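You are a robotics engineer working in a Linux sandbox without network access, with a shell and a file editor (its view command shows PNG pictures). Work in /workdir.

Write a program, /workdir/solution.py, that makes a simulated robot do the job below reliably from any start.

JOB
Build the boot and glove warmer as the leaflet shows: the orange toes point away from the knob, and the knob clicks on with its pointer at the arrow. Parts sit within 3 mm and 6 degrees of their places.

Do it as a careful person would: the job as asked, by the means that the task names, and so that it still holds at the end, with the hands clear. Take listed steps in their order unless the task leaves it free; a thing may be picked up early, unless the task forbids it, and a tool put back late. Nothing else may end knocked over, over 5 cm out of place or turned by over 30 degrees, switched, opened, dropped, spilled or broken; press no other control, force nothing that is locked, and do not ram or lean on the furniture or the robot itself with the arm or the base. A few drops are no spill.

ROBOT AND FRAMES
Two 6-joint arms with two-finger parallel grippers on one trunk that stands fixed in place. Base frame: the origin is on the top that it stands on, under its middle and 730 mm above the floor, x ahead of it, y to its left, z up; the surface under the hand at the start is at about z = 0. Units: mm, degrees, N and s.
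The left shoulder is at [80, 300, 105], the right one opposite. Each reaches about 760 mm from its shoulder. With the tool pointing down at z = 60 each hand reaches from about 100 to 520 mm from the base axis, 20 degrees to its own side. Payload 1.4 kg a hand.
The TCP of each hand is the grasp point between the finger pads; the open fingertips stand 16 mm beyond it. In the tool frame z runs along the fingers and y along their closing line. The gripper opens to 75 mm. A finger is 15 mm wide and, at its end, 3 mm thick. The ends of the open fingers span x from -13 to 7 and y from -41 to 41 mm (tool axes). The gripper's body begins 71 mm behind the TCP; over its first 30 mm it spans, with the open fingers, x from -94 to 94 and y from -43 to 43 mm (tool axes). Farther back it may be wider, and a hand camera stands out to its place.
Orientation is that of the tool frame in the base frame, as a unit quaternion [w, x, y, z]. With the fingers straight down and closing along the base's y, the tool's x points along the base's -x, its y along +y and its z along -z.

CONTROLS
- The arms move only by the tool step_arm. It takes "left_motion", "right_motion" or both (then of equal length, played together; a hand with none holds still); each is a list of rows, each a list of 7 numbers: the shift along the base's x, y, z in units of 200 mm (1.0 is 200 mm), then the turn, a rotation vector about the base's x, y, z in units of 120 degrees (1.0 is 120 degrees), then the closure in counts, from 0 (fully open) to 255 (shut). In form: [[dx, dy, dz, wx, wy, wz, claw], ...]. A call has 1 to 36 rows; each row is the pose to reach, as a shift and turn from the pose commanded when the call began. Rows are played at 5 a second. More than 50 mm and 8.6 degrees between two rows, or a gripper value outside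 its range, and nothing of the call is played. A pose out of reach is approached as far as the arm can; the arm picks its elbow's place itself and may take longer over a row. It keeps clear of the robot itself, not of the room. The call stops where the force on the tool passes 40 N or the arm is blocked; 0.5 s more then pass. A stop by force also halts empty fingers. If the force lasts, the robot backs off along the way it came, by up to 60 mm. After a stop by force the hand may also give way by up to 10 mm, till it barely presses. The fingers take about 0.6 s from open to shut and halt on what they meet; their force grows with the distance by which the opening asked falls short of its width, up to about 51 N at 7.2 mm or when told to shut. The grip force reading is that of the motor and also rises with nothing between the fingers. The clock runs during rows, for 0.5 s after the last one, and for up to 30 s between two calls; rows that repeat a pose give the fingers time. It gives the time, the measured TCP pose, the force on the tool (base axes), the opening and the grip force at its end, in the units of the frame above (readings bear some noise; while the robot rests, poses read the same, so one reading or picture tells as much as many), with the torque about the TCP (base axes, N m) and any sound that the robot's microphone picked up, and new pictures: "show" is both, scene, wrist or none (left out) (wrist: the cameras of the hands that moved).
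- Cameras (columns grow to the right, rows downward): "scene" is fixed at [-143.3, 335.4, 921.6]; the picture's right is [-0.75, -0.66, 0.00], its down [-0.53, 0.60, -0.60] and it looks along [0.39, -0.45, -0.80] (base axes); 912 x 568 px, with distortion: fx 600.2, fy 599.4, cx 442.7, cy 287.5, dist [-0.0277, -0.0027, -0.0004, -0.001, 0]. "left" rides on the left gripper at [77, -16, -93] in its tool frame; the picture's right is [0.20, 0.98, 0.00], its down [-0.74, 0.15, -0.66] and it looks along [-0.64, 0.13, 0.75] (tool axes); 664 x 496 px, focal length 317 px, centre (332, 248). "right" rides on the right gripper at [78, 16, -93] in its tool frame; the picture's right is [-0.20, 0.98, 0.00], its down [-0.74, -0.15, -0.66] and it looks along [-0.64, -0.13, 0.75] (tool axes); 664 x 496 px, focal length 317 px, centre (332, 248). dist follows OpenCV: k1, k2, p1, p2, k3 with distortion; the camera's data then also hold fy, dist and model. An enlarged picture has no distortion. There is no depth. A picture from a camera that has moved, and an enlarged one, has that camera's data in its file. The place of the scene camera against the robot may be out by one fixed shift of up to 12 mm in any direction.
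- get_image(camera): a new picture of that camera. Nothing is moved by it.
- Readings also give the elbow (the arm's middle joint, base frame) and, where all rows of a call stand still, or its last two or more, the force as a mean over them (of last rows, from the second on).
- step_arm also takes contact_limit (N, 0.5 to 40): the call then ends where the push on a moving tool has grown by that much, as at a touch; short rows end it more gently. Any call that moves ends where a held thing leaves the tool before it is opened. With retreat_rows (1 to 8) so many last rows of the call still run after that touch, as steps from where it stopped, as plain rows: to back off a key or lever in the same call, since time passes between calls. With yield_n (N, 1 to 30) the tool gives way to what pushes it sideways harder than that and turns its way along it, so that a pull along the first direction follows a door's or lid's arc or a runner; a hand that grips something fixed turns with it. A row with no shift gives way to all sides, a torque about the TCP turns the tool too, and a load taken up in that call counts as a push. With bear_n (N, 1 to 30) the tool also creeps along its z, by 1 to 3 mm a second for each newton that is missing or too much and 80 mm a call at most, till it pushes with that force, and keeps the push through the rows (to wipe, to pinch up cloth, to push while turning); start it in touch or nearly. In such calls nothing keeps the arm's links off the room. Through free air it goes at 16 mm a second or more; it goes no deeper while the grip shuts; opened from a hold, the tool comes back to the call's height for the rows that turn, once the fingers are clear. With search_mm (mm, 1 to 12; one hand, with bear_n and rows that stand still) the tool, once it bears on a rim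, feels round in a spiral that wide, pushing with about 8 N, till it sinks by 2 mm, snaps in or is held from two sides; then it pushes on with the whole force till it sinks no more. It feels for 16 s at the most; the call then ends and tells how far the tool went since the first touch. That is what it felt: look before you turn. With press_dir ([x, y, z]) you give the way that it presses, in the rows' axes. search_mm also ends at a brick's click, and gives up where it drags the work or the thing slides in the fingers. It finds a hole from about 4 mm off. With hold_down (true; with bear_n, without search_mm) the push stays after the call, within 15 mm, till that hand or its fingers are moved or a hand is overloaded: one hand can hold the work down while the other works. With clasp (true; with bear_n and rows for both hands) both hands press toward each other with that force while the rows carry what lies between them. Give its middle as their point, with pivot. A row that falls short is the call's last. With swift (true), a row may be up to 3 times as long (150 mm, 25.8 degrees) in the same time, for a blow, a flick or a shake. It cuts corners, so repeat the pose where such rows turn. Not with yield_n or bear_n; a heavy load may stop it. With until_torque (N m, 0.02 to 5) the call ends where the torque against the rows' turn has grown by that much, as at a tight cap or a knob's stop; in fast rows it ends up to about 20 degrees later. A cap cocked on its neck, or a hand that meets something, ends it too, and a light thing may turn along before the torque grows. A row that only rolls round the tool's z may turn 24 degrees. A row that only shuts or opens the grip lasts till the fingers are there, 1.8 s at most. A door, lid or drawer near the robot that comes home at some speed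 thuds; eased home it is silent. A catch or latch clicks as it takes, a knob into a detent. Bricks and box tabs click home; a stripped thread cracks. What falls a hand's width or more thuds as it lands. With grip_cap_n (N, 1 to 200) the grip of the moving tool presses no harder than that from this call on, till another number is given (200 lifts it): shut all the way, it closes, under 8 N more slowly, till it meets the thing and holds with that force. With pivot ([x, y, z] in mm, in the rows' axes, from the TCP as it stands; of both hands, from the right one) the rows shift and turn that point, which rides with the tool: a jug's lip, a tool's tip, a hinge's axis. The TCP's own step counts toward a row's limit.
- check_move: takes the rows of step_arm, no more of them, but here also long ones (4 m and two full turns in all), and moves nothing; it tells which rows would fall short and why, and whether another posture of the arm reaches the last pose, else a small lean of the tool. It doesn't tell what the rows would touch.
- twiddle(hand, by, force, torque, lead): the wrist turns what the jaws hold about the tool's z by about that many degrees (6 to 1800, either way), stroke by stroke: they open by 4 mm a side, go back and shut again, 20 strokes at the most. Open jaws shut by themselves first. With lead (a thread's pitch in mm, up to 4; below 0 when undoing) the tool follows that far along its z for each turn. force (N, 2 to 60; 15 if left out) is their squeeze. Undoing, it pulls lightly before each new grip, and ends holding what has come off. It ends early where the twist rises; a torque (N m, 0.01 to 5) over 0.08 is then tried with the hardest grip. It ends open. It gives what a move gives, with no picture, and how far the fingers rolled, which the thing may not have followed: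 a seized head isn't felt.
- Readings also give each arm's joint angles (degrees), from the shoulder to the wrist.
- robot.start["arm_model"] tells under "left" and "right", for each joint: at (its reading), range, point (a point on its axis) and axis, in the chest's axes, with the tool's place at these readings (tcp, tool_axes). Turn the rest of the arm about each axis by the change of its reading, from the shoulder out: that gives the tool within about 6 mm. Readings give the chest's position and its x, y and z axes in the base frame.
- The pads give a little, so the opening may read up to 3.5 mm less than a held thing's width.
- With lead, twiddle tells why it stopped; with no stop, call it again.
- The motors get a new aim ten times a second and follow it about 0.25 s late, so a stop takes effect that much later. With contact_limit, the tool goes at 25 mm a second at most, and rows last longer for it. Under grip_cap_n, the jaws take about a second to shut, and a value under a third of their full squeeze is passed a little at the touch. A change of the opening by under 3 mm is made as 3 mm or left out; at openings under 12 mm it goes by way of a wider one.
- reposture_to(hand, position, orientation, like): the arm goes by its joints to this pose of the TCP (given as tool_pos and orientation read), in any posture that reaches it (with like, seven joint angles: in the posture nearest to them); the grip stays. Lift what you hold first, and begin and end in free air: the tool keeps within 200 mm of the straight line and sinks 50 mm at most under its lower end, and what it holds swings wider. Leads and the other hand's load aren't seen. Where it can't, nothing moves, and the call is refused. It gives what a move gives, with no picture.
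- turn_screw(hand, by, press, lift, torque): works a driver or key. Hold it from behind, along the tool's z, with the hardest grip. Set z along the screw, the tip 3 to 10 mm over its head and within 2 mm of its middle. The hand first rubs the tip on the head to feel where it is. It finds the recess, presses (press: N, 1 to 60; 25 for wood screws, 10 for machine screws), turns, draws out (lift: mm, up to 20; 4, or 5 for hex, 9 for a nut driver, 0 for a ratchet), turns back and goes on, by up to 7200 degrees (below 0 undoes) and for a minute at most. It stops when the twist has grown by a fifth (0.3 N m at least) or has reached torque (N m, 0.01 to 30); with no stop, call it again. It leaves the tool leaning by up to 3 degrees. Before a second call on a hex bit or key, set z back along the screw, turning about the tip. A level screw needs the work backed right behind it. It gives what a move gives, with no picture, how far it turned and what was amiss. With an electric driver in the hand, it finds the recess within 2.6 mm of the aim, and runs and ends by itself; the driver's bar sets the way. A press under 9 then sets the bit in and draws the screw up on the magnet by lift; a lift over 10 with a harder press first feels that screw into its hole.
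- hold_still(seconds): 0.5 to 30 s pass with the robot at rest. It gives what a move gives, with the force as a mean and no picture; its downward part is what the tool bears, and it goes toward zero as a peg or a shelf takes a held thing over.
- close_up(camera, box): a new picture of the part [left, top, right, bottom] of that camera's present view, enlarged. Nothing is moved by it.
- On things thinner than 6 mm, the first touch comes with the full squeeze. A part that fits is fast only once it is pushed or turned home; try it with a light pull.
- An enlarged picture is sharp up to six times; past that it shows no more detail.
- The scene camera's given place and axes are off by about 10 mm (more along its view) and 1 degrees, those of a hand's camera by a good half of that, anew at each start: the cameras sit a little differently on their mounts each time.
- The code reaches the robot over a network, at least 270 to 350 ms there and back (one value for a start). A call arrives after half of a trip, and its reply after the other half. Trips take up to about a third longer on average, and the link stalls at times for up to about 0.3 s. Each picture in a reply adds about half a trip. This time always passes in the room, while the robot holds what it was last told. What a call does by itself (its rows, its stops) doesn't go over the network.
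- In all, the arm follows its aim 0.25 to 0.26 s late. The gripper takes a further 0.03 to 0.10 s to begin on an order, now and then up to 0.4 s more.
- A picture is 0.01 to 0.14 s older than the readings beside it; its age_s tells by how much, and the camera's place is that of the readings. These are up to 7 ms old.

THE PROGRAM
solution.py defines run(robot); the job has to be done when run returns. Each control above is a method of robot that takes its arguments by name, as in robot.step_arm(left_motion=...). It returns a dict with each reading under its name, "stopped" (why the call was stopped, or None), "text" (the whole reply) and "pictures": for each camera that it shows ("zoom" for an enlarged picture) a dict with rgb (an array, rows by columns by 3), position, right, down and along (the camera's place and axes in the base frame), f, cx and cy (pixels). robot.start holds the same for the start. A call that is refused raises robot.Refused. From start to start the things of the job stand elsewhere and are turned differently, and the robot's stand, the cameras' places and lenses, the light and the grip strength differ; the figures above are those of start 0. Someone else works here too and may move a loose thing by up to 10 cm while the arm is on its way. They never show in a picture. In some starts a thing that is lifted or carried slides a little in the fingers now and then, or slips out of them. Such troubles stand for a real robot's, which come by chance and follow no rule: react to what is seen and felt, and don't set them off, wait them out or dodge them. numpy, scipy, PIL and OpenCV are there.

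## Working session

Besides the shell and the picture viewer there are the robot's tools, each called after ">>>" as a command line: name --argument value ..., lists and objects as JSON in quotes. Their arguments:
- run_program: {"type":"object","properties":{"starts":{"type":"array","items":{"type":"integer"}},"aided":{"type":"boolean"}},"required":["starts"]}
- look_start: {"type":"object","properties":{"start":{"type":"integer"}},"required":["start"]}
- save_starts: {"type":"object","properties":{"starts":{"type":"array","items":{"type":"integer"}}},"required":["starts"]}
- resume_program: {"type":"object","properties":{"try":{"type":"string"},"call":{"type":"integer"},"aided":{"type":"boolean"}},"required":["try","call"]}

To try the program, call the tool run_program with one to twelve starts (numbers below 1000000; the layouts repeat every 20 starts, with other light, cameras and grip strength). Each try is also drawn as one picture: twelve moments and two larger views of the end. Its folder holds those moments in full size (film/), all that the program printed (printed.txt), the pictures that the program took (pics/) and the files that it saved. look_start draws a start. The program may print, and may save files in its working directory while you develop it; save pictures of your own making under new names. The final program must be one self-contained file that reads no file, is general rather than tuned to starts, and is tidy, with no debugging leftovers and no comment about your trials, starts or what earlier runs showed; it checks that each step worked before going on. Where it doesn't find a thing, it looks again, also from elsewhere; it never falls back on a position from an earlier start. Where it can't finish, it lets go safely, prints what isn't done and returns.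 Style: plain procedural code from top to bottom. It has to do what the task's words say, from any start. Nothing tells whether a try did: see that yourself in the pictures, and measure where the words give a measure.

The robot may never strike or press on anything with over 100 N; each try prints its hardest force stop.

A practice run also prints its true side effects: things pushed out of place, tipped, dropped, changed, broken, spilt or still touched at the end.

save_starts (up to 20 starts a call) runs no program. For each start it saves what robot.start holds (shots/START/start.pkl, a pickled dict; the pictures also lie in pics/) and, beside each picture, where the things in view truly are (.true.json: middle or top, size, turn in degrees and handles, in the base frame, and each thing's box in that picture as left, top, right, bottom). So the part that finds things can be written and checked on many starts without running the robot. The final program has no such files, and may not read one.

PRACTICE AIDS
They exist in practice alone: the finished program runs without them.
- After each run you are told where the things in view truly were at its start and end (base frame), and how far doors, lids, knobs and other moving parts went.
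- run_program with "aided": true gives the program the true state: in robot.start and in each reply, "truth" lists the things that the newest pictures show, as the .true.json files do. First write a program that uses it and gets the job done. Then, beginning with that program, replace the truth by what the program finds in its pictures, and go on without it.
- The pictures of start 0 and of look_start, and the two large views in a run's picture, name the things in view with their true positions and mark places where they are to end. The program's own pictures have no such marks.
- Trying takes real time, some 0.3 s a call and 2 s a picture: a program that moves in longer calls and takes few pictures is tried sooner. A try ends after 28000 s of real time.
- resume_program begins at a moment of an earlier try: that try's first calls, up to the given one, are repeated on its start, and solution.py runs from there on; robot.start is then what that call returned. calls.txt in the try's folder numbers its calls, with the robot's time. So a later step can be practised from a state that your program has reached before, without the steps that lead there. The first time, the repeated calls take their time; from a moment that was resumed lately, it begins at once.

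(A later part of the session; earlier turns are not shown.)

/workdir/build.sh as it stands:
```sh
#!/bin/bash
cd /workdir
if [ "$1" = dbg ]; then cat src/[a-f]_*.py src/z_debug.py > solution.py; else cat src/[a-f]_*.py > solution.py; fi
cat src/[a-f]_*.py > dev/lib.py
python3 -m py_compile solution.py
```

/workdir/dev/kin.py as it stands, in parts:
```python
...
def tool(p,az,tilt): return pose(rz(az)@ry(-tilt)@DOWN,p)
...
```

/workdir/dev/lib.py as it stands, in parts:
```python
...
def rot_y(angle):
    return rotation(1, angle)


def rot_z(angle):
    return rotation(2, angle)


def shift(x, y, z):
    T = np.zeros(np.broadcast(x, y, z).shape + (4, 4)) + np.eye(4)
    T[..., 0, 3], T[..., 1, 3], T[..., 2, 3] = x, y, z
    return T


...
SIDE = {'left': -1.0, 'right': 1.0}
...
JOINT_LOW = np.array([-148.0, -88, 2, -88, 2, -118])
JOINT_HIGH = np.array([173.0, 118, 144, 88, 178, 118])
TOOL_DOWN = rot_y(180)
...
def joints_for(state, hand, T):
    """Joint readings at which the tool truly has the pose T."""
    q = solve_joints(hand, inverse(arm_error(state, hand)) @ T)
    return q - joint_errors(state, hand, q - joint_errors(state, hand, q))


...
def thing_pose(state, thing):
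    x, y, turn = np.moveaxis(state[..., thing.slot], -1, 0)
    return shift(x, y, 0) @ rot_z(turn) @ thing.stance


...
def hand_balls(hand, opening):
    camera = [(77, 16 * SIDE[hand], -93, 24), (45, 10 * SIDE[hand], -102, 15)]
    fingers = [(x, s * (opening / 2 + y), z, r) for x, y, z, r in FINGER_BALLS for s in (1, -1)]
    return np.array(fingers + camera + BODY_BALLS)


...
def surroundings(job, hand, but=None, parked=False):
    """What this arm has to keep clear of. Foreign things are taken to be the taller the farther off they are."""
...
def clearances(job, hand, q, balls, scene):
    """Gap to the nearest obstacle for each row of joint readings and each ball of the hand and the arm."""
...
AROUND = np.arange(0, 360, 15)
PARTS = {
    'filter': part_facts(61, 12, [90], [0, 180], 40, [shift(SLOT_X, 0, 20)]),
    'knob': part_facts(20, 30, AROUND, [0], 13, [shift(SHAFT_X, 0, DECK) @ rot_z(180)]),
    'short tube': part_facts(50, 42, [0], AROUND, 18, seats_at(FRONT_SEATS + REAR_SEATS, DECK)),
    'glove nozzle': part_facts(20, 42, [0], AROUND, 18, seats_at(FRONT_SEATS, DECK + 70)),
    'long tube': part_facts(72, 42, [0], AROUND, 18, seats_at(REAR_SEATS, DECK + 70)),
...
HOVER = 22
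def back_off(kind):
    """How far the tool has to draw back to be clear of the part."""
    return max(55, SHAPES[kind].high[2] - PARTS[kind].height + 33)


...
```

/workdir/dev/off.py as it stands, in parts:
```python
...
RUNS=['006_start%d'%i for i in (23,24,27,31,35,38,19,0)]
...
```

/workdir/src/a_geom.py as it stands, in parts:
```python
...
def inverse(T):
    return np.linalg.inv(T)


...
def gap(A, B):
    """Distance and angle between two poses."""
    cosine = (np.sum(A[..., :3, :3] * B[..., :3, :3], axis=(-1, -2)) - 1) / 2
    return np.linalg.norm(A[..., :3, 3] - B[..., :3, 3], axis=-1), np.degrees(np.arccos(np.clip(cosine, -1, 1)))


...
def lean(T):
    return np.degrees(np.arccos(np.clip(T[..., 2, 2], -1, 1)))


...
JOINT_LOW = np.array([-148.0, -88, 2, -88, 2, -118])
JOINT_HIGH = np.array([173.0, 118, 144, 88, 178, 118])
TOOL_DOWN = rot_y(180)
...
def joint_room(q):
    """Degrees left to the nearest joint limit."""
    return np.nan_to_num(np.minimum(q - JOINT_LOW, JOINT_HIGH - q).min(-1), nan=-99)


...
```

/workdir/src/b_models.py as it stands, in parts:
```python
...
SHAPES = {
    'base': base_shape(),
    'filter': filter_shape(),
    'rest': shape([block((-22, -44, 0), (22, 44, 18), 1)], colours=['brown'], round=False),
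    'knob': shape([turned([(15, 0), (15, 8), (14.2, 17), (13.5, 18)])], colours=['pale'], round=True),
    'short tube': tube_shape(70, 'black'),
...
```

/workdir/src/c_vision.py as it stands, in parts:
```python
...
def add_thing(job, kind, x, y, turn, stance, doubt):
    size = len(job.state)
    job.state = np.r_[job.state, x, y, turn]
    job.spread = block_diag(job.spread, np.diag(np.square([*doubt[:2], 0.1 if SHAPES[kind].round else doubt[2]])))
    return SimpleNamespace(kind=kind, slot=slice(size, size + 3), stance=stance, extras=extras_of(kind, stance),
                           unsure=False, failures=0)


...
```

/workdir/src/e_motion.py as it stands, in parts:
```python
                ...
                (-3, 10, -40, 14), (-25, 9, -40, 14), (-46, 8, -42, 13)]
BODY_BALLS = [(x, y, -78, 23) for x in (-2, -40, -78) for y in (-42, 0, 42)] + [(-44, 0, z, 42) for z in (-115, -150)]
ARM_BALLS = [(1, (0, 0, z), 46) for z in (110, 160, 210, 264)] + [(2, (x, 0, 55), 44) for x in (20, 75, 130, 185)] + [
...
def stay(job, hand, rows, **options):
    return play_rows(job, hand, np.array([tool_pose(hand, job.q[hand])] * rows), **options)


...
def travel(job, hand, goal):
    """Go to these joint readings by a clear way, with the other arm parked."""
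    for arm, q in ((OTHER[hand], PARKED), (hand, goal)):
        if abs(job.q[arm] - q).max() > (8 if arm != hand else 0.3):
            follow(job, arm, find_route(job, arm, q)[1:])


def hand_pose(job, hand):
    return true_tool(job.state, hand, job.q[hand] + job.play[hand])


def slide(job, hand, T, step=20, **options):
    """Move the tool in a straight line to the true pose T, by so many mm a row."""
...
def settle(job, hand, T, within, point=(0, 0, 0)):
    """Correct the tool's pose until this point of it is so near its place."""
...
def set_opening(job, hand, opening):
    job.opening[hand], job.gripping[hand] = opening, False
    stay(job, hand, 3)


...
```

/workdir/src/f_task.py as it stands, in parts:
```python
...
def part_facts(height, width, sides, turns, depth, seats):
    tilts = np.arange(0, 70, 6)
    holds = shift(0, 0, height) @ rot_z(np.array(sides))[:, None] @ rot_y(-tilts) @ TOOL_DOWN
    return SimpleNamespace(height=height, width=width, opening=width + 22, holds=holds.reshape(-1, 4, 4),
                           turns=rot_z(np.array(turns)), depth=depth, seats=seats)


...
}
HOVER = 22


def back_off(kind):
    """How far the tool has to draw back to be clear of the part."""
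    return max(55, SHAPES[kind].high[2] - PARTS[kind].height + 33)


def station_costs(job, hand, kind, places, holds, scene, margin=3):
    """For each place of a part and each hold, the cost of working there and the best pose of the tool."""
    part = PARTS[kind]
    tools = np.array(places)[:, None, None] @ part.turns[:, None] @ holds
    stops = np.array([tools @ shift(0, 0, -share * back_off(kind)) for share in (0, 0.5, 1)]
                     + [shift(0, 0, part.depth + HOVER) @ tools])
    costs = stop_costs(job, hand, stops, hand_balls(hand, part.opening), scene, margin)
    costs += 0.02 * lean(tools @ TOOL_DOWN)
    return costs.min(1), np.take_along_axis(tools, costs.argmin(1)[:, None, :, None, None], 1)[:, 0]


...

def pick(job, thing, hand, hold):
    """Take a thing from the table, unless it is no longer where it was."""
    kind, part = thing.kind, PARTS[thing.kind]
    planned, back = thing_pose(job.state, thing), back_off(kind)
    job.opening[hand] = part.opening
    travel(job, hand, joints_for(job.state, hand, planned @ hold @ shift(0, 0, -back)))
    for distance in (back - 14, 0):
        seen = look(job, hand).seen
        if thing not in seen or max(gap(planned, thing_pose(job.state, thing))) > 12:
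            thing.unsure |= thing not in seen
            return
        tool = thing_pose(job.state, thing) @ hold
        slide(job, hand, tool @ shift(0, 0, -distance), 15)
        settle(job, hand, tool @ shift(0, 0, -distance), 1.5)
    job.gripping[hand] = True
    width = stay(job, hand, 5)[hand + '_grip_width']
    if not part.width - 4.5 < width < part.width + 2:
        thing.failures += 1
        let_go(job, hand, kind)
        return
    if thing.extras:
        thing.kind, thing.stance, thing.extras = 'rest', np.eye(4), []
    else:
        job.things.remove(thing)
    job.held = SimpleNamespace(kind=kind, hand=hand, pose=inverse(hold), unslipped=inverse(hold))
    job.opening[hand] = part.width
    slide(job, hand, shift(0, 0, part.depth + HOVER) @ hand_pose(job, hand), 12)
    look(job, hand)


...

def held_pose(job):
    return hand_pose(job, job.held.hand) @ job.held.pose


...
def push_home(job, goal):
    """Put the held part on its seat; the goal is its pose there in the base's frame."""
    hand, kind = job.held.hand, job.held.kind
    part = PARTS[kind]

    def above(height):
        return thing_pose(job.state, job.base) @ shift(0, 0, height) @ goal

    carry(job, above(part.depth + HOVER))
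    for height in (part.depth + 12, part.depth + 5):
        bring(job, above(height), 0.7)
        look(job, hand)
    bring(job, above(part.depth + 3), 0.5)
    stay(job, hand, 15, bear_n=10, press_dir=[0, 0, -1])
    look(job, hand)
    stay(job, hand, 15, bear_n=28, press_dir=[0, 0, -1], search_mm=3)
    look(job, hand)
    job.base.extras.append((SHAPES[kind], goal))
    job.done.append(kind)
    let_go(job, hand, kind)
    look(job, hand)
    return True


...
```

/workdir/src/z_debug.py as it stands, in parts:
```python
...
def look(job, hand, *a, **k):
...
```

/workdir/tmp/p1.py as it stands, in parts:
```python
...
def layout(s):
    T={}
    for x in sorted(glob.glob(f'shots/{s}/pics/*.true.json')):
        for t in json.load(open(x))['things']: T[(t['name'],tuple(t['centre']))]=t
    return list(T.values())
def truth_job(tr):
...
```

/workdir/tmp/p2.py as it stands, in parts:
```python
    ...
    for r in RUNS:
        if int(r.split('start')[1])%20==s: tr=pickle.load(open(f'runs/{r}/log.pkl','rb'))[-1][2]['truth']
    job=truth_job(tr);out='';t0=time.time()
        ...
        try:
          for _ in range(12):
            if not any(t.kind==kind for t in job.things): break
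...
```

```bash
cd /workdir && cat > tmp/p5.py <<'E'
import sys;sys.path.insert(0,'tmp')
from p1 import *
def why(job,hand,kind,tool,but=None):
    part=PARTS[kind];scene=surroundings(job,hand,but,parked=True)
    stops=np.array([tool,tool@shift(0,0,-back_off(kind)),shift(0,0,part.depth+HOVER)@tool])
    q=joints_for(job.state,hand,stops);r=np.nan_to_num(np.minimum(q-JOINT_LOW,JOINT_HIGH-q),nan=-99)
    o=''
    for k in range(3):
        o+=' | j%d %.0f'%(r[k].argmin()+1,r[k].min())
        if r[k].min()>-30:
            g=clearances(job,hand,q[k:k+1],hand_balls(hand,part.opening),scene)[0];o+=' b%d %.0f'%(g.argmin(),g.min())
    return o+' q '+str(q[0].round())
if __name__=='__main__':
  for bx,by,sy in [(205,200,-55),(205,250,-55),(205,350,55),(255,0,55)]:
    job=truth_job([]);job.base=add_thing(job,'base',bx,by,0,np.eye(4),(1,1,1));job.things.append(job.base)
    for kind in list(PARTS)[:-1]: job.base.extras+=[(SHAPES[kind],s) for s in PARTS[kind].seats]
    print(bx,by)
    for t in range(42,70,6):
        print('  ',t,why(job,'left','boot nozzle',shift(bx+41.6,by+sy,230+36)@rot_y(-t)@TOOL_DOWN))
E
python3 tmp/p5.py
```

```text
205 200
   42  | j4 9 b0 14 | j4 -9 b29 29 | j4 -1 b29 29 q [ 55. -18.  91.  79. 123.  47.]
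   48  | j4 13 b0 14 | j4 -7 b29 27 | j4 4 b29 27 q [ 59. -22.  96.  75. 129.  48.]
   54  | j4 17 b0 15 | j4 -7 b29 26 | j4 8 b29 27 q [ 63. -25. 100.  71. 136.  49.]
   60  | j4 21 b0 16 | j4 -9 b29 27 | j4 12 b29 27 q [ 67. -27. 105.  67. 143.  50.]
   66  | j4 25 b0 17 | j4 -13 b29 27 | j4 17 b29 27 q [ 71. -30. 110.  63. 149.  50.]
205 250
   42  | j4 11 b0 14 | j4 -6 b29 27 | j4 3 b29 27 q [ 44. -27.  97.  77. 117.  36.]
   48  | j4 15 b0 14 | j4 -5 b29 26 | j4 7 b29 27 q [ 48. -31. 101.  73. 123.  37.]
   54  | j4 20 b1 15 | j4 -5 b29 26 | j4 12 b29 26 q [ 53. -35. 106.  68. 130.  38.]
   60  | j4 24 b1 16 | j4 -9 b29 25 | j4 17 b29 25 q [ 58. -38. 111.  64. 137.  39.]
   66  | j3 28 b1 17 | j4 -16 b29 26 | j4 21 b29 23 q [ 63. -41. 116.  60. 144.  39.]
205 350
   42  | j4 11 b1 14 | j4 -6 b29 27 | j4 3 b29 27 q [-44. -27.  97.  77.  63. -36.]
   48  | j4 15 b1 14 | j4 -5 b29 26 | j4 7 b29 27 q [-48. -31. 101.  73.  57. -37.]
   54  | j4 20 b0 15 | j4 -5 b29 26 | j4 12 b29 26 q [-53. -35. 106.  68.  50. -38.]
   60  | j4 24 b0 16 | j4 -9 b29 25 | j4 17 b29 25 q [-58. -38. 111.  64.  43. -39.]
   66  | j3 28 b0 17 | j4 -16 b29 26 | j4 21 b29 23 q [-63. -41. 116.  60.  36. -39.]
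255 0
   42  | j4 11 b0 14 | j4 -6 b29 38 | j4 -1 b29 39 q [ 57.   2.  73.  77. 124.  49.]
   48  | j4 17 b0 14 | j4 -0 b29 35 | j4 6 b29 37 q [ 60.  -1.  79.  71. 130.  49.]
   54  | j4 23 b0 15 | j4 5 b29 32 | j4 13 b29 34 q [ 62.  -5.  86.  65. 135.  48.]
   60  | j4 30 b0 16 | j4 10 b29 32 | j4 21 b29 32 q [ 65.  -8.  92.  58. 141.  47.]
   66  | j5 31 b0 17 | j4 15 b29 31 | j4 29 b29 31 q [ 67. -11.  99.  50. 147.  44.]
```

```bash
cd /workdir && python3 - <<'E'
p='/workdir/src/f_task.py';s=open(p).read()
a=s.index('def back_off');b=s.index('def station_costs')
s=s[:a]+s[b:]
s=s.replace('''    stops = np.array([tools @ shift(0, 0, -share * back_off(kind)) for share in (0, 0.5, 1)]
                     + [shift(0, 0, part.depth + HOVER) @ tools])
''','''    stops = np.array([tools, shift(0, 0, part.depth + HOVER) @ tools])
''')
s=s.replace("HOVER = 22","HOVER = 18")
open(p,'w').write(s)
E
./build.sh dbg; export OMP_NUM_THREADS=1 OPENBLAS_NUM_THREADS=1; sed -i 's/for _ in range(12)/for _ in range(8 if kind=="short tube" else 5)/' tmp/p2.py; (python3 tmp/p2.py 0 1 2 3 4 5 6 7 9 > tmp/o1 2>&1 &) ; timeout 550 python3 tmp/p2.py 10 11 12 13 14 15 17 18 19 ; sleep 5; cat tmp/o1
```

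```text
10 [255. 200.   0.]  fL6 kL6 sL6 sL12 sL12 sL6 gR30 gL24 lL30 lL24 bL42 !!no hand can take a boot nozzle [array([ 144., -203.,  -15.])]!! 1s
11 [ 205. -350.    0.]  fR6 kR0 sR12 sR18 sR0 sR24 gR24 gR18 lR30 lR30 bR0> bR42 bL0> bR48 2s
12 [ 255. -200.    0.]  fR0 !!no hand can take a knob [array([ 136., -375.,   66.])]!! sR12 sR12 sR12 sR18 gR30 gR24 lR42 bR0> bR42 bR24> bR42 6s
13 [ 255. -100.    0.]  fL18 kR30 sR6 sR6 sL36 sR48 gR30 gR18 lL36 bR0> bR42 bL24> bR48 2s
14 [255. 100.   0.]  fL6 sL12 sL12 sL0 sR18 gL24 gL24 lL30 bL42 bR0> bL48 1s
15 [255. 200.   0.]  fL0 kL0 sL12 sL30 sR36 sR54 gL18 gL30 lL30 lL24 bL42 bL42 1s
17 [255. 100.   0.]  fL0 kL0 sL6 sR30 sL6 sR0 gL18 gR36 lL24 lR30 bL0> bL42 bR6> bL48 2s
18 [ 205. -250.    0.]  fR0 kR36> kR0 sR6 sR18 sR6 sR18 gL36 gR0> gR30 lR30 lR30 bR0> bR42 !!no hand can take a boot nozzle [array([ 333.3, -336.7,  -80. ])]!! 9s
19 [255.   0.   0.]  fL12 kR0 sL12 sR6 sL24 sR6 gL30 gR42 lL30 lL36 bR0> bR48 bL24> bL48 2s
0 [ 255. -200.    0.]  fR18 kR0 sR6 sR6 sR6 sL54 gR24 gR24 lR30 lR36 bR0> bR42 bL18> bR42 2s
1 [ 255. -100.    0.]  fL18 kR0 sR6 sR12 sR12 sR12 gL18 gR24 lR30 lR24 bL18> bR48 bR24> bR48 5s
2 [255. 300.   0.]  fL0 kL18 sL6 sL12 sR30 sL30 gL30 gL24 lL30 lL30 bL0> bL42 bR36> bL42 2s
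3 [ 205. -350.    0.]  fR12 kR12 sR6 sR6 sR6 sR18 gR18 gR36 lR30 lR30 bR12> bR42 !!no hand can take a boot nozzle [array([ 26.8, -92.9, -58. ])]!! 5s
4 [255.  50.   0.]  fL6 kL0 sL6 sR12 sL18 sR12 gL36 gR36 lL30 lR0> lR30 bR0> bL48 bL0> bL54 4s
5 [255.   0.   0.]  fL6 kR12 sL6 sL18 sL12 sR0 gR24 !!no hand can take a glove nozzle [array([ 22., 171., -99.])]!! lR30 lL30 bL48 bR6> bR48 3s
6 [ 255. -200.    0.]  fR6 kR12 sR12 sR12 sL24 sR6 gL30 gR0> gR24 lR24 lR30 bL0> bR42 bR0> bR42 4s
7 [205. 200.   0.]  fL6 kL48> kL0 sL12 sL6 sL0 sL24 gR24 gL24 lL30 lL24 bL0> bL48 bL30> bR0> bL48 6s
```

```bash
cd /workdir && cat > tmp/p6.py <<'E'
import sys;sys.path.insert(0,'tmp')
from p1 import *
for s,kind,xy in [(10,'boot nozzle',(144,-203)),(12,'knob',(136,-375)),(18,'boot nozzle',(333,-337)),(3,'boot nozzle',(27,-93)),(5,'glove nozzle',(22,171))]:
    tr=layout(s)
    for r in RUNS:
        if int(r.split('start')[1])%20==s: tr=pickle.load(open(f'runs/{r}/log.pkl','rb'))[-1][2]['truth']
    job=truth_job(tr);order=list(PARTS)
    for k in order[:order.index(kind)]:
        job.base.extras+=[(SHAPES[k],x) for x in PARTS[k].seats];job.things=[t for t in job.things if t.kind!=k]
    th=min((t for t in job.things if t.kind==kind),key=lambda t:np.linalg.norm(job.state[t.slot][:2]-xy));part=PARTS[kind];print(s,kind,xy)
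    R=[]
    for hand in SIDE:
        scene=surroundings(job,hand,th,parked=True)
        sp,tl=np.meshgrid([0,180] if kind=='boot nozzle' else AROUND,np.arange(-60,70,6));sp=sp.ravel();tl=tl.ravel()
        tools=thing_pose(job.state,th)@shift(0,0,part.height)@rot_z(sp)@rot_y(-tl)@TOOL_DOWN
        q=joints_for(job.state,hand,np.array([tools,shift(0,0,part.depth+HOVER)@tools]));r=np.nan_to_num(np.minimum(q-JOINT_LOW,JOINT_HIGH-q),nan=-99).min(0)
        for i in np.nonzero(r.min(1)>-6)[0]:
            g=clearances(job,hand,q[:,i],hand_balls(hand,part.opening),scene).min(0)
            R.append((min(r[i].min(),g.min()),'   %s spin %d tilt %d j%d %.0f b%d %.0f q %s'%(hand,sp[i],tl[i],r[i].argmin()+1,r[i].min(),g.argmin(),g.min(),q[0,i].round())))
    for _,t in sorted(R,reverse=True)[:5]: print(t)
E
python3 tmp/p6.py
```

```text
10 boot nozzle (144, -203)
   right spin 0 tilt -18 j3 5 b24 5 q [ 23.  -9. 139.  64.  79.  36.]
   right spin 0 tilt -24 j3 7 b24 4 q [ 20.  -3. 137.  66.  76.  33.]
   right spin 0 tilt -12 j3 3 b24 9 q [ 26. -14. 141.  62.  82.  40.]
   right spin 0 tilt -30 j3 9 b24 3 q [ 18.   3. 135.  68.  74.  29.]
   right spin 0 tilt -6 j3 2 b24 10 q [ 29. -20. 142.  61.  86.  44.]
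12 knob (136, -375)
   right spin 210 tilt -6 j3 -2 b26 2 q [-59. -19. 146.  58.  88.  25.]
   right spin 195 tilt -6 j3 -3 b18 -1 q [-64. -21. 147.  59.  87.  35.]
   right spin 210 tilt 0 j3 -4 b18 2 q [-56. -26. 148.  57.  90.  28.]
   right spin 195 tilt -12 j3 -1 b26 -6 q [-67. -15. 145.  60.  84.  31.]
   right spin 180 tilt -12 j3 -4 b18 -6 q [-73. -19. 148.  60.  82.  40.]
18 boot nozzle (333, -337)
   right spin 180 tilt 30 j6 -1 b26 -3 q [ -16.   11.  112.   70.   63. -119.]
   right spin 0 tilt 18 j3 22 b26 -3 q [ -6.   1. 122.  51. 107.  73.]
   right spin 0 tilt 24 j3 21 b18 -3 q [ -2.   1. 123.  50. 113.  77.]
   right spin 180 tilt 12 j6 12 b26 -4 q [  -6.    4.  119.   60.   78. -106.]
   right spin 180 tilt 6 j6 16 b23 -4 q [  -2.    2.  121.   57.   84. -102.]
3 boot nozzle (27, -93)
   right spin 180 tilt 24 j3 0 b24 8 q [ 96. -24. 144.  37.  79. -24.]
   right spin 180 tilt 18 j3 5 b24 -0 q [ 98. -18. 139.  42.  82. -23.]
   right spin 180 tilt 30 j3 -4 b16 16 q [ 93. -29. 148.  33.  76. -26.]
   left spin 0 tilt -12 j4 -4 b37 -7 q [89. 47. 58. 83. 84. 30.]
   left spin 0 tilt -6 j4 5 b16 -7 q [90. 41. 67. 75. 87. 32.]
5 glove nozzle (22, 171)
   left spin 315 tilt -24 j3 12 b0 6 q [123.   6. 132.  64.  98. -19.]
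   left spin 315 tilt -18 j3 9 b16 5 q [122.  -0. 135.  61.  97. -21.]
   left spin 15 tilt -6 j3 4 b1 4 q [ 99. -11. 140.  56.  88.  15.]
   left spin 15 tilt -12 j3 8 b24 4 q [ 98.  -4. 136.  59.  87.  14.]
   left spin 300 tilt -12 j3 4 b1 3 q [125.  -9. 140.  58.  96. -33.]
```

```bash
cd /workdir && python3 - <<'E'
p='/workdir/src/f_task.py';s=open(p).read()
s=s.replace("tilts = np.arange(0, 70, 6)","tilts = np.r_[-36:70:6]")
s=s.replace("    costs += 0.02 * lean(tools @ TOOL_DOWN)\n","    costs += 0.02 * lean(tools @ TOOL_DOWN) + 25 * np.maximum(holds[:, 2, 0], 0)\n")
a=s.index('def pick(');b=s.index('def held_pose')
s=s[:a]+'''def standoff(job, hand, kind, tool):
    """A height over a grip at which the fingers clear the part, or as near to that as the arm can."""
    part = PARTS[kind]
    heights = np.linspace(part.depth + HOVER, max(part.depth + HOVER, SHAPES[kind].high[2] - part.height + 36), 8)
    within = joint_room(joints_for(job.state, hand, shift(0, 0, heights) @ tool)) > 2
    return heights[within].max(initial=heights[0])


def pick(job, thing, hand, hold):
    """Take a thing from the table, unless it is no longer where it was."""
    kind, part = thing.kind, PARTS[thing.kind]
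    planned = thing_pose(job.state, thing)
    height = standoff(job, hand, kind, planned @ hold)
    job.opening[hand] = part.opening
    travel(job, hand, joints_for(job.state, hand, shift(0, 0, height) @ planned @ hold))
    for height in (height - 18, 0):
        seen = look(job, hand).seen
        if thing not in seen or max(gap(planned, thing_pose(job.state, thing))) > 12:
            thing.unsure |= thing not in seen
            return
        tool = shift(0, 0, height) @ thing_pose(job.state, thing) @ hold
        slide(job, hand, tool, 15)
        settle(job, hand, tool, 1.5)
    look(job, hand)
    job.gripping[hand] = True
    width = stay(job, hand, 5)[hand + '_grip_width']
    if not part.width - 4.5 < width < part.width + 2:
        thing.failures += 1
        let_go(job, hand, kind)
        return
    if thing.extras:
        thing.kind, thing.stance, thing.extras = 'rest', np.eye(4), []
    else:
        job.things.remove(thing)
    job.held = SimpleNamespace(kind=kind, hand=hand, pose=inverse(hold), unslipped=inverse(hold))
    job.opening[hand] = part.width
    slide(job, hand, shift(0, 0, part.depth + HOVER) @ hand_pose(job, hand), 12)
    look(job, hand)


def let_go(job, hand, kind):
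    job.held = None
    set_opening(job, hand, PARTS[kind].opening)
    tool = hand_pose(job, hand)
    slide(job, hand, shift(0, 0, standoff(job, hand, kind, tool)) @ tool, 15)


'''+s[b:]
s=s.replace("(part.depth + 12, part.depth + 5)","(part.depth + 10, part.depth + 5)")
open(p,'w').write(s)
p='/workdir/src/a_geom.py';s=open(p).read()
s=s.replace("118, 144, 88","118, 149, 88")
open(p,'w').write(s)
p='/workdir/src/e_motion.py';s=open(p).read()
s=s.replace("(x, y, -78, 23)","(x, y, -80, 20)")
open(p,'w').write(s)
E
./build.sh dbg; export OMP_NUM_THREADS=1 OPENBLAS_NUM_THREADS=1; (python3 tmp/p2.py 0 1 2 3 4 5 6 7 9 > tmp/o1 2>&1 &) ; timeout 550 python3 tmp/p2.py 10 11 12 13 14 15 17 18 19 ; sleep 9; cat tmp/o1
```

```text
10 [255. 200.   0.]  fL6 kL6 sL6 sL12 sL12 sL6 gR30 gL24 lL30 lL24 bL42 bR0> bL48 2s
11 [ 205. -350.    0.]  fR6 kR0 sR12 sR18 sR0 sR24 gR24 gR18 lR30 lR30 bR0> bR42 bL0> bR48 2s
12 [ 255. -200.    0.]  fR0 kR6 sR12 sR12 sL18 sR12 gR30 gR24 lR42 bR0> bR42 bR24> bR42 7s
13 [ 255. -100.    0.]  fL18 kR24 sR6 sL24 sL36 sR48 gR30 gR24 lL36 bR0> bR42 bL18> bR48 2s
14 [255. 100.   0.]  fL6 sL12 sL12 sL30 sR12 gL24 gL24 lL30 bL42 bR0> bL48 2s
15 [255. 200.   0.]  fL6 kL0 sL12 sL30 sR36 sR54 gL18 gL30 lL30 lL24 bL42 bL42 1s
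17 [255. 100.   0.]  fL0 kL0 sL6 sR30 sL6 sR6 gL18 gR36 lL30 lL30 bL0> bL42 bR6> bL48 2s
18 [ 205. -250.    0.]  fR0 kR36> kR0 sR6 sR18 sR6 sR18 gL36 gR42 lR30 lR30 bL18> bR42 !!no hand can take a boot nozzle [array([ 333.3, -336.7,  -80. ])]!! 9s
19 [255.   0.   0.]  fL12 kR0 sL12 sR6 sR6 sL24 gL30 gR42 lL30 lL36 bR0> bR48 bL0> bL48 2s
0 [ 255. -200.    0.]  fR18 kR0 sR6 sR6 sR6 sR42 gR24 gR24 lR30 lR36 bR0> bR42 bL18> bR48 2s
1 [ 255. -100.    0.]  fL18 kR12 sR6 sR12 sR12 sR12 gL24 gR24 lR30 lR24 bR0> bR42 bL18> bR48 7s
2 [255. 300.   0.]  fL0 kL18 sL6 sL12 sR30 sL30 gL30 gL24 lL30 lL30 bL0> bL42 bR18> bL42 2s
3 [ 205. -350.    0.]  fR12 kR18 sR6 sR6 sR6 sR18 gR18 gR30 lR30 lR36 bR12> bR42 bR24> bR48 2s
4 [255.  50.   0.]  fL6 kL0 sL6 sR12 sL18 sR12 gL30 gR36 lL30 lR0> lR30 bR0> bL48 bL0> bL54 5s
5 [255.   0.   0.]  fL12 kR12 sL6 sL18 sL12 sR6 gR18 gL12 lR30 lL30 bL48 bR6> bR48 2s
6 [ 255. -200.    0.]  fR6 kR18 sR12 sR12 sL24 sR6 gL30 gR30 lR24 lR30 bL0> bR42 bR6> bR42 2s
7 [205. 200.   0.]  fL12 kL48> kL0 sL12 sL6 sL6 sL24 gR30 gL24 lL30 lL24 bL0> bL48 bL30> bR0> bL48 8s
9 [ 255. -100.    0.]  fL18 kR6 sL12 sR6 sL42 sR6 gL36 gR18 lR24 lR36 bR48 bR0> bR48 1s
```

>>> run_program --starts '[19]' --aided true

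```text
start 19: the program ran to its end; ended at 386 s after 192 calls; force stops 0; side effects: none; picture: runs/007_start19/film.png
truly, at the start (base frame, mm): short tube middle [404.0, 286.0, 44.0], turned -89.0 degrees; short tube middle [125.0, 105.0, 44.0], turned 65.0 degrees; short tube middle [195.0, -365.0, 44.0], turned 56.0 degrees; short tube middle [163.0, -206.0, 44.0], turned -45.0 degrees; long tube middle [397.0, 147.0, 59.0], turned 102.0 degrees; boot nozzle middle [0.0, 152.0, 28.0], turned -127.0 degrees; glove nozzle middle [453.0, 377.0, 32.0], turned 148.0 degrees; long tube middle [415.0, 77.0, 59.0], turned -97.0 degrees; boot nozzle middle [433.0, -262.0, 28.0], turned 11.0 degrees; glove nozzle middle [393.0, 2.0, 32.0], turned -160.0 degrees; air filter middle [226.0, 212.0, 36.0], turned 4.0 degrees; timer knob middle [307.0, -296.0, 9.0], turned 99.0 degrees; filter rest middle [226.0, 212.0, 9.0], turned 4.0 degrees; snow boot box middle [400.0, -595.0, 60.0], turned -88.0 degrees; work glove box middle [400.0, 595.0, 40.0], turned -92.0 degrees; leaflet middle [612.0, -39.0, 133.0], turned -82.0 degrees
truly, at the end (base frame, mm): short tube middle [219.0, 97.0, 104.0], turned -135.0 degrees; short tube middle [125.0, 105.0, 44.0], turned 65.0 degrees; short tube middle [219.0, -97.0, 104.0], turned 159.0 degrees; short tube middle [163.0, -206.0, 44.0], turned -45.0 degrees; long tube middle [397.0, 147.0, 59.0], turned 102.0 degrees; boot nozzle middle [0.0, 152.0, 28.0], turned -127.0 degrees; glove nozzle middle [453.0, 377.0, 32.0], turned 148.0 degrees; long tube middle [415.0, 77.0, 59.0], turned -97.0 degrees; boot nozzle middle [433.0, -262.0, 28.0], turned 11.0 degrees; glove nozzle middle [393.0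, 2.0, 32.0], turned -160.0 degrees; air filter middle [236.0, 2.0, 72.0], turned -90.0 degrees; timer knob middle [230.0, -1.0, 89.0], turned -89.0 degrees; warmer base middle [255.0, 0.0, 39.0], turned -90.0 degrees; filter rest middle [226.0, 213.0, 9.0], turned 3.0 degrees; work glove box middle [400.0, 595.0, 40.0], turned -92.0 degrees
t call last):
  File "solution.py", line 1584, in run
    _run(robot)
    ~~~~^^^^^^^
  File "solution.py", line 1454, in run
    install(job, kind)
    ~~~~~~~^^^^^^^^^^^
  File "solution.py", line 1429, in install
    pick(job, *choose_pick(job, kind, seats))
    ~~~~^^^^^^^^^^^^^^^^^^^^^^^^^^^^^^^^^^^^^
  File "solution.py", line 1554, in outer
    r = inner(job, *a, **k)
  File "solution.py", line 1314, in pick
    travel(job, hand, joints_for(job.state, hand, shift(0, 0, height) @ planned @ hold))
    ~~~~~~^^^^^^^^^^^^^^^^^^^^^^^^^^^^^^^^^^^^^^^^^^^^^^^^^^^^^^^^^^^^^^^^^^^^^^^^^^^^^^
  File "solution.py", line 1152, in travel
    follow(job, arm, find_route(job, arm, q)[1:])
    ~~~~~~^^^^^^^^^^^^^^^^^^^^^^^^^^^^^^^^^^^^^^^
  File "solution.py", line 1145, in follow
    raise Trouble(f'the {hand} arm was held up on its way')
<run_path>.Trouble: the right arm was held up on its way

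done ['filter', 'knob', 'short tube', 'short tube'] calls 192 looks 52 real 568 s cpu 26
```

```bash
cd /workdir && sed -n '/THING/,$p' runs/007_start19/trace.txt | cut -c1-330 | head -120
```

```text
THING glove nozzle [451.3 375.9  -0. ] 
THING short tube [117.3  99.6  -0. ] 
THING short tube [401.9 284.5  -0. ] 
THING short tube [117.  100.8   0. ] 
THING boot nozzle [ 427.1 -281.7  102.8] 
THING glove nozzle [386.3  -1.4  -0. ] 
THING short tube [ 182.7 -369.5   -0. ] 
THING base [247.8  -2.4  -0.8] 
THING filter [220.8 212.6  93. ] 
THING knob [ 297.9 -300.   367.3] ?
THING long tube [391.5 145.9   0. ] 
THING boot nozzle [-18.5 163.6 320.9] 
THING long tube [409.4  73.7   0. ] 
missing {'knob': 1}
CHOOSE_PICK c28 filter
  (0.0s)
PICK c28 filter left at [220.8 212.6  93. ] tilt 12
  c29 t74.0 r n21 [  56.3 -593.3  230.4]  F [-0.7  2.6 -3.4] w 74.9   
  c30 t78.1 l n16 [253.1 412.5 210. ]  F [-0.6  2.3  2. ] w 34.2   
  c31 t82.1 l n16 [221.6 212.7 124.9]  F [-0.4  0.7  0.2] w 34.2   
  c32 t83.1 l n1 [221.5 212.6 124.9]  F [-0.6  0.1  0.2] w 34.2 {'show': 'wrist'}  
 LOOK 13 0.5s seen ['ba', 'sh', 'fi', 'lo', 'lo'] shares 0.82/179 0.00/0 0.98/54 0.58/22 0.92/133 0.82/64 0.92/76 play [-0.12  0.05  0.13  0.07 -0.09 -0.01] unsure ['knob']
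   base [247.7  -2.4  -0.7] est-true [-7.3 -2.4  0. ] true [255.0, 0.0, 39.0] yaw -90.0 tilt 0
  c33 t85.2 l n2 [220.4 212.  105.5]  F [ 3.  -1.5  1.7] w 34.2   
  c34 t86.2 l n1 [219.8 212.3 104.7]  F [0.4 0.4 0.1] w 34.2 {'show': 'wrist'}  
 LOOK 14 0.4s seen ['ba', 'sh', 'gl', 'fi', 'lo', 'lo'] shares 0.87/188 0.00/0 0.94/44 0.64/23 0.90/128 0.89/54 0.93/69 play [-0.06 -0.02  0.04  0.03 -0.16 -0.01] unsure ['knob']
   base [247.8  -2.3  -0.6] est-true [-7.2 -2.3  0. ] true [255.0, 0.0, 39.0] yaw -90.0 tilt 0
  c35 t88.2 l n3 [221.7 211.6  67. ]  F [ 2.1 -1.5  0.2] w 34.2   
  c36 t89.2 l n1 [221.6 211.4  67. ]  F [-0.8 -0.3  0.3] w 34.2 {'show': 'wrist'}  
 LOOK 15 0.4s seen ['ba', 'sh', 'fi', 'lo', 'lo'] shares 0.80/141 0.00/0 1.00/29 0.74/14 0.87/111 0.88/36 0.88/46 play [ 0.02 -0.05  0.08  0.05 -0.12 -0.12] unsure ['knob']
   base [247.9  -2.3  -0.5] est-true [-7.1 -2.3  0. ] true [255.0, 0.0, 39.0] yaw -90.0 tilt 0
  c37 t91.8 l n5 [219.6 212.9  65.7]  F [0.4 0.6 0. ] w 11.0   
  c38 t93.6 l n5 [219.3 212.5 122.1] part [-30.5 214.9  61.1] F [-2.   1.7 -3.2] w 11.0   
  c39 t94.7 l n1 [219.6 212.4 122.5] part [-30.2 214.7  61.5] F [-0.8  0.7 -1. ] w 11.0 {'show': 'wrist'}  
 LOOK 16 0.4s seen ['ba', 'gl', 'lo', 'lo'] shares 0.89/50 0.84/182 0.00/0 0.00/0 0.66/25 0.85/91 0.90/76 play [-0.04  0.    0.01  0.   -0.11  0.08] unsure ['knob']
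   held slip [ 1.7 -0.  -2.6  0.2 -1.3 -0. ] in base [-30.4 213.9  63.8] axis [-1.4 -0. ] head 93.4 est-true [-6.4 -1.   2.8] true [225.0, 213.0, 92.0] yaw 3.0 tilt 1
   base [247.9  -2.2  -0.5] est-true [-7.1 -2.2  0. ] true [255.0, 0.0, 39.0] yaw -90.0 tilt 0
CHOOSE_GOAL c39 
  (0.0s)
PUSH_HOME c39 filter [-4.2  0.  20. ]
  c40 t98.9 l n13 [244.5  -5.  187.3] part [ -3.5  -0.9 128.5] F [-0.4  1.1 -1.4] w 11.0   
  c41 t100.1 l n2 [246.   -6.2 134.7] part [-1.9 -1.7 75.9] F [ 2.2 -4.1  1.8] w 11.0   
  c42 t101.1 l n1 [245.5  -6.5 134.6] part [-2.5 -2.  75.8] F [ 1.1 -2.3  0.5] w 11.0 {'show': 'wrist'}  
 LOOK 17 0.5s seen ['ba', 'gl', 'sh'] shares 1.00/57 0.93/354 0.76/13 0.78/61 1.00/26 0.00/0 0.94/17 play [ 0.19 -0.11 -0.    0.1  -0.    0.11] unsure ['knob']
   held slip [ 1.6 -0.2 -2.8  0.5 -1.1  0.5] in base [-5.6 -2.7 85. ] axis [-0.5  0.8] head -0.9 est-true [-8.9 -1.4  1. ] true [251.0, -3.0, 115.0] yaw -90.0 tilt 1
   base [248.   -2.2  -0.3] est-true [-7.  -2.2  0. ] true [255.0, 0.0, 39.0] yaw -90.0 tilt 0
  c43 t103.0 l n2 [241.7  -2.9 129.9] part [-6.4  1.  71.3] F [ 0.7 -1.3  0.9] w 11.0   
  c44 t104.0 l n1 [243.4  -3.7 129.3] part [-5.   0.6 70.7] F [ 0.6  0.9 -0.1] w 11.0   
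  c45 t105.0 l n1 [244.8  -4.  129.5] part [-3.6  0.3 70.9] F [-1.2  1.  -0.3] w 11.0   
  c46 t106.1 l n1 [246.   -4.3 128.7] part [-2.  -0.  70.1] F [ 0.7 -3.7  0.6] w 11.0   
  c47 t107.1 l n1 [243.   -4.1 125.7] part [-5.2  0.6 67.1] F [ 1.5 -2.4  0. ] w 11.0   
  c48 t108.1 l n1 [243.9  -3.4 127.6] part [-4.4  1.1 69. ] F [ 0.6  0.9 -0.9] w 11.0   
  c49 t109.1 l n1 [243.8  -3.4 127.6] part [-4.4  1.1 69. ] F [-0.4 -0.1 -0.6] w 11.0 {'show': 'wrist'}  
 LOOK 18 0.5s seen ['ba', 'gl', 'sh'] shares 1.00/57 0.92/330 0.00/0 0.68/54 1.00/23 0.00/0 0.90/18 play [ 0.21 -0.08 -0.01  0.01  0.03  0.02] unsure ['knob']
   held slip [ 1.5 -0.2 -2.4  0.4 -1.   0.4] in base [-4.4  0.3 68.9] axis [-0.3 -0.2] head -0.1 est-true [-8.5 -2.   0.9] true [252.0, 0.0, 99.0] yaw -90.0 tilt 2
   base [248.1  -2.3  -0.3] est-true [-6.9 -2.3  0. ] true [255.0, 0.0, 39.0] yaw -90.0 tilt 0
  c50 t110.8 l n1 [243.8  -4.7 127.4] part [-4.6 -1.  68.5] F [ 1.  -4.   1.9] w 11.0   
  c51 t111.8 l n1 [243.5  -4.7 123.8] part [-5.  -0.9 64.9] F [ 0.6 -0.7 -0.7] w 11.0   
  c52 t112.9 l n1 [244.1  -3.5 123.4] part [-4.2  0.7 64.5] F [-0.4  0.6 -0.3] w 11.0   
  c53 t113.9 l n1 [244.   -3.9 124.3] part [-4.2  0.3 65.4] F [-0.9  1.1 -0.8] w 11.0   
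  c54 t114.9 l n1 [244.   -3.9 124.3] part [-4.2  0.3 65.4] F [-1.2  1.1 -0.4] w 11.0 {'show': 'wrist'}  
 LOOK 19 0.5s seen ['ba', 'gl', 'sh'] shares 1.00/57 0.93/330 0.00/0 0.72/57 1.00/22 0.00/0 0.94/17 play [ 0.14 -0.06 -0.01 -0.04 -0.01  0.02] unsure ['knob']
   held slip [ 1.3 -0.2 -2.2  0.3 -0.8  0.4] in base [-3.9  0.  65.3] axis [-0.3 -0.1] head 0.0 est-true [-8.8 -2.3  0.3] true [253.0, 0.0, 96.0] yaw -89.0 tilt 2
   base [248.2  -2.3  -0.4] est-true [-6.8 -2.3  0. ] true [255.0, 0.0, 39.0] yaw -90.0 tilt 0
  c55 t116.5 l n1 [244.2  -4.7 123. ] part [-4.  -0.6 63.9] F [ 0.1  1.  -0.3] w 11.0   
  c56 t117.5 l n1 [244.7  -4.4 122.9] part [-4.  -0.7 63.7] F [-0.9  0.   0.1] w 11.0   
  c57 t118.5 l n1 [243.9  -3.7 120.4] part [-4.5  0.4 61.2] F [-0.6  1.2 -0.6] w 11.0   
  c58 t119.6 l n1 [244.9  -2.8 120.7] part [-3.6  1.4 61.6] F [-2.4  3.8 -2.8] w 11.0   
  c59 t120.6 l n1 [244.   -4.6 123. ] part [-4.5 -0.5 63.9] F [-1.2  2.4 -2.6] w 11.0   
  c60 t121.6 l n1 [244.6  -4.5 122.6] part [-3.8 -0.5 63.5] F [ 1.2 -0.4  0.5] w 11.0   
  c61 t125.5 l n15 [243.8  -3.2 118.6] part [-3.8 -0.7 59.5] F [-0.9 -0.9  8.9] w 11.0 {'bear_n': 10, 'press_dir': [0, 0, -1]}  left joints allow a turn about the tool's z of: [90.0, -150.0]
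  c62 t126.5 l n1 [243.8  -3.2 118.6] part [-3.8 -0.7 59.5] F [-0.7 -0.4  9.3] w 11.0 {'show': 'wrist'}  
 LOOK 20 0.4s seen ['ba', 'gl', 'sh'] shares 0.98/56 0.92/315 0.00/0 0.68/49 0.75/27 0.00/0 0.94/15 play [ 0.02 -0.12 -0.03 -0.02  0.07 -0.02] unsure ['knob']
   held slip [ 1.3 -0.2 -2.   0.2 -0.9  0.4] in base [-2.5 -0.4 60.2] axis [-1.1  1.6] head 0.2 est-true [-7.9 -2.8  0.2] true [253.0, 1.0, 91.0] yaw -89.0 tilt 1
   base [248.3  -2.2  -0.4] est-true [-6.7 -2.2  0. ] true [255.0, 0.0, 39.0] yaw -90.0 tilt 0
  c63 t144.0 l n15 [246.5  -1.3 119.8] part [-0.5 -0.2 60.6] F [-2.7  0.9  9.1] w 11.0 {'bear_n': 28, 'press_dir': [0, 0, -1], 'search_mm': 3}  left joints allow a turn about the tool's z of: [80.0, -160.0] | the left tool went since the first touch: [0.3, 0.5, 0.5]
  c64 t145.0 l n1 [246.5  -1.3 119.8] part [-0.5 -0.3 60.6] F [-1.7  0.5  7.7] w 11.0 {'show': 'wrist'}  
 LOOK 21 0.4s seen ['ba', 'gl', 'sh'] shares 0.98/56 0.94/325 0.00/0 0.78/56 0.96/25 0.00/0 1.00/14 play [ 0.17 -0.09 -0.03 -0.    0.02  0.04] unsure ['knob']
   held slip [ 1.1 -0.1 -1.8  0.1 -0.7  0.3] in base [-1.7 -0.9 60.5] axis [-1.5  2.6] head -0.2 est-true [-8.1 -2.6  0.5] true [254.0, 1.0, 91.0] yaw -90.0 tilt 2
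   base [248.4  -2.2  -0.4] est-true [-6.6 -2.2  0. ] true [255.0, 0.0, 39.0] yaw -90.0 tilt 0
  c65 t147.2 l n3 [246.9  -1.  101.6]  F [-0.1 -1.   1.6] w 34.2   
  c66 t148.8 l n4 [247.7   0.5 156.3]  F [-1.4  3.1 -1. ] w 34.2   
  c67 t149.8 l n1 [247.5   0.5 156.3]  F [-0.5  1.4 -1.1] w 34.2 {'show': 'wrist'}  
 LOOK 22 0.3s seen ['ba', 'gl', 'kn', 'lo'] shares 0.85/314 0.00/0 0.86/66 0.00/0 0.78/21 0.87/26 play [ 0.05 -0.01  0.01  0.01  0.09  0.02] unsure []
   base [248.4  -2.2  -0.4] est-true [-6.6 -2.2  0. ] true [255.0, 0.0, 39.0] yaw -90.0 tilt 0
CHOOSE_PICK c67 knob
  (0.1s)
PICK c67 knob right at [ 299.3 -300.6  367.3] tilt 0
  c68 t153.8 l n13 [387.1 413.8 271.8]  F [-2.6 -0.9 -3.7] w 34.2   
  c69 t157.0 l n12 [ 71.9 605.1 369.8]  F [-0.1 -2.3 -5.2] w 34.2   
  c70 t158.6 l n4 [ 69.6 605.7 252. ]  F [0.5 2.8 3.4] w 34.2   
  c71 t162.1 r n13 [ 298.3 -302.1  173.7]  F [-0.6  0.6  0.1] w 52.1   
  c72 t163.7 r n4 [ 300.  -302.5   55.3]  F [2.4 0.3 1.1] w 52.1   
  c73 t164.7 r n1 [ 299.7 -302.5   55.3]  F [ 0.3 -0.4  0.2] w 52.1 {'show': 'wrist'}  
 LOOK 23 0.2s seen ['bo', 'kn'] shares 0.76/26 0.00/0 0.88/38 play [-0.   -0.07 -0.08 -0.06 -0.01  0.02] unsure []
   base [248.4  -2.2  -0.4] est-true [-6.6 -2.2  0. ] true [255.0, 0.0, 39.0] yaw -90.0 tilt 0
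  c74 t166.3 r n2 [ 299.8 -300.3   35.9]  F [0.8 0.  0.9] w 52.1   
  c75 t167.3 r n1 [ 299.8 -300.2   35.9]  F [ 0.  -0.7  0.6] w 52.1 {'show': 'wrist'}  
 LOOK 24 0.1s seen ['kn'] shares 0.86/18 0.00/0 0.84/36 play [-0.06 -0.05 -0.07 -0.05  0.08 -0.02] unsure []
   base [248.3  -2.2  -0.4] est-true [-6.7 -2.2  0. ] true [255.0, 0.0, 39.0] yaw -90.0 tilt 0
  c76 t168.8 r n2 [ 299.2 -298.7   20.6]  F [0.  0.3 0.6] w 52.1   
  c77 t169.8 r n1 [ 298.4 -300.1   18.5]  F [-1.2  0.4  0.2] w 52.1   
  c78 t170.8 r n1 [ 298.4 -299.9   18.5]  F [-0.4  0.5 -0.2] w 52.1 {'show': 'wrist'}  
 LOOK 25 0.1s seen ['kn'] shares 1.00/14 0.79/34 play [ 0.03 -0.03 -0.04 -0.04 -0.03  0.01] unsure []
   base [248.3  -2.2  -0.4] est-true [-6.7 -2.2  0. ] true [255.0, 0.0, 39.0] yaw -90.0 tilt 0
  c79 t173.1 r n5 [ 298.4 -299.5   18.5]  F [-1.3  0.   0.2] w 28.5   
  c80 t174.5 r n3 [ 298.9 -298.8   47.4] part [  52.5 -296.2   27.4] F [ 0.   0.7 -0.9] w 28.5   
  c81 t175.5 r n1 [ 299.1 -299.1   47.3] part [  52.8 -296.5   27.3] F [-0.3  0.4 -0.3] w 28.5 {'show': 'wrist'}  
 LOOK 26 0.2s seen [] shares 1.00/22 0.00/0 0.00/0 play [0. 0. 0. 0. 0. 0.] unsure []
   held slip [-1.1 -0.1 -1.5  0.  -0.   0. ] in base [  53.4 -296.9   28.6] axis [1.  0.1] head 8.5 est-true [-8.4 -4.5  0.6] true [308.0, -295.0, 37.0] yaw 99.0 tilt 0
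   base [248.3  -2.2  -0.4] est-true [-6.7 -2.2  0. ] true [255.0, 0.0, 39.0] yaw -90.0 tilt 0
CHOOSE_GOAL c81 
  (0.0s)
PUSH_HOME c81 knob [-44.8  -0.   60. ]
  c82 t177.2 r n2 [ 297.2 -300.1   97.5] part [  51.9 -297.8   78.9] F [-0.5  0.9 -1.2] w 28.5   
  c83 t180.5 r n12 [ 303.2 -160.6  133.5] part [  56.2 -156.7  115. ] F [-2.3 -3.  -1.4] w 28.5   
  c84 t183.5 r n11 [204.1  -2.4 158.8] part [-45.3  -0.3 140.3] F [ 0.  -2.2 -1.3] w 28.5   
  c85 t184.8 r n2 [204.   -1.  108.5] part [-45.4   1.1  90. ] F [1.  0.8 1.7] w 28.5   
  c86 t185.8 r n1 [204.3  -1.2 108.5] part [-45.1   0.9  90. ] F [0.1 0.6 0.7] w 28.5 {'show': 'wrist'}  
 LOOK 27 0.2s seen ['ba'] shares 0.86/19 0.78/279 0.00/0 0.00/0 0.00/0 play [-0.06 -0.04  0.02  0.24  0.04  0.  ] unsure []
```

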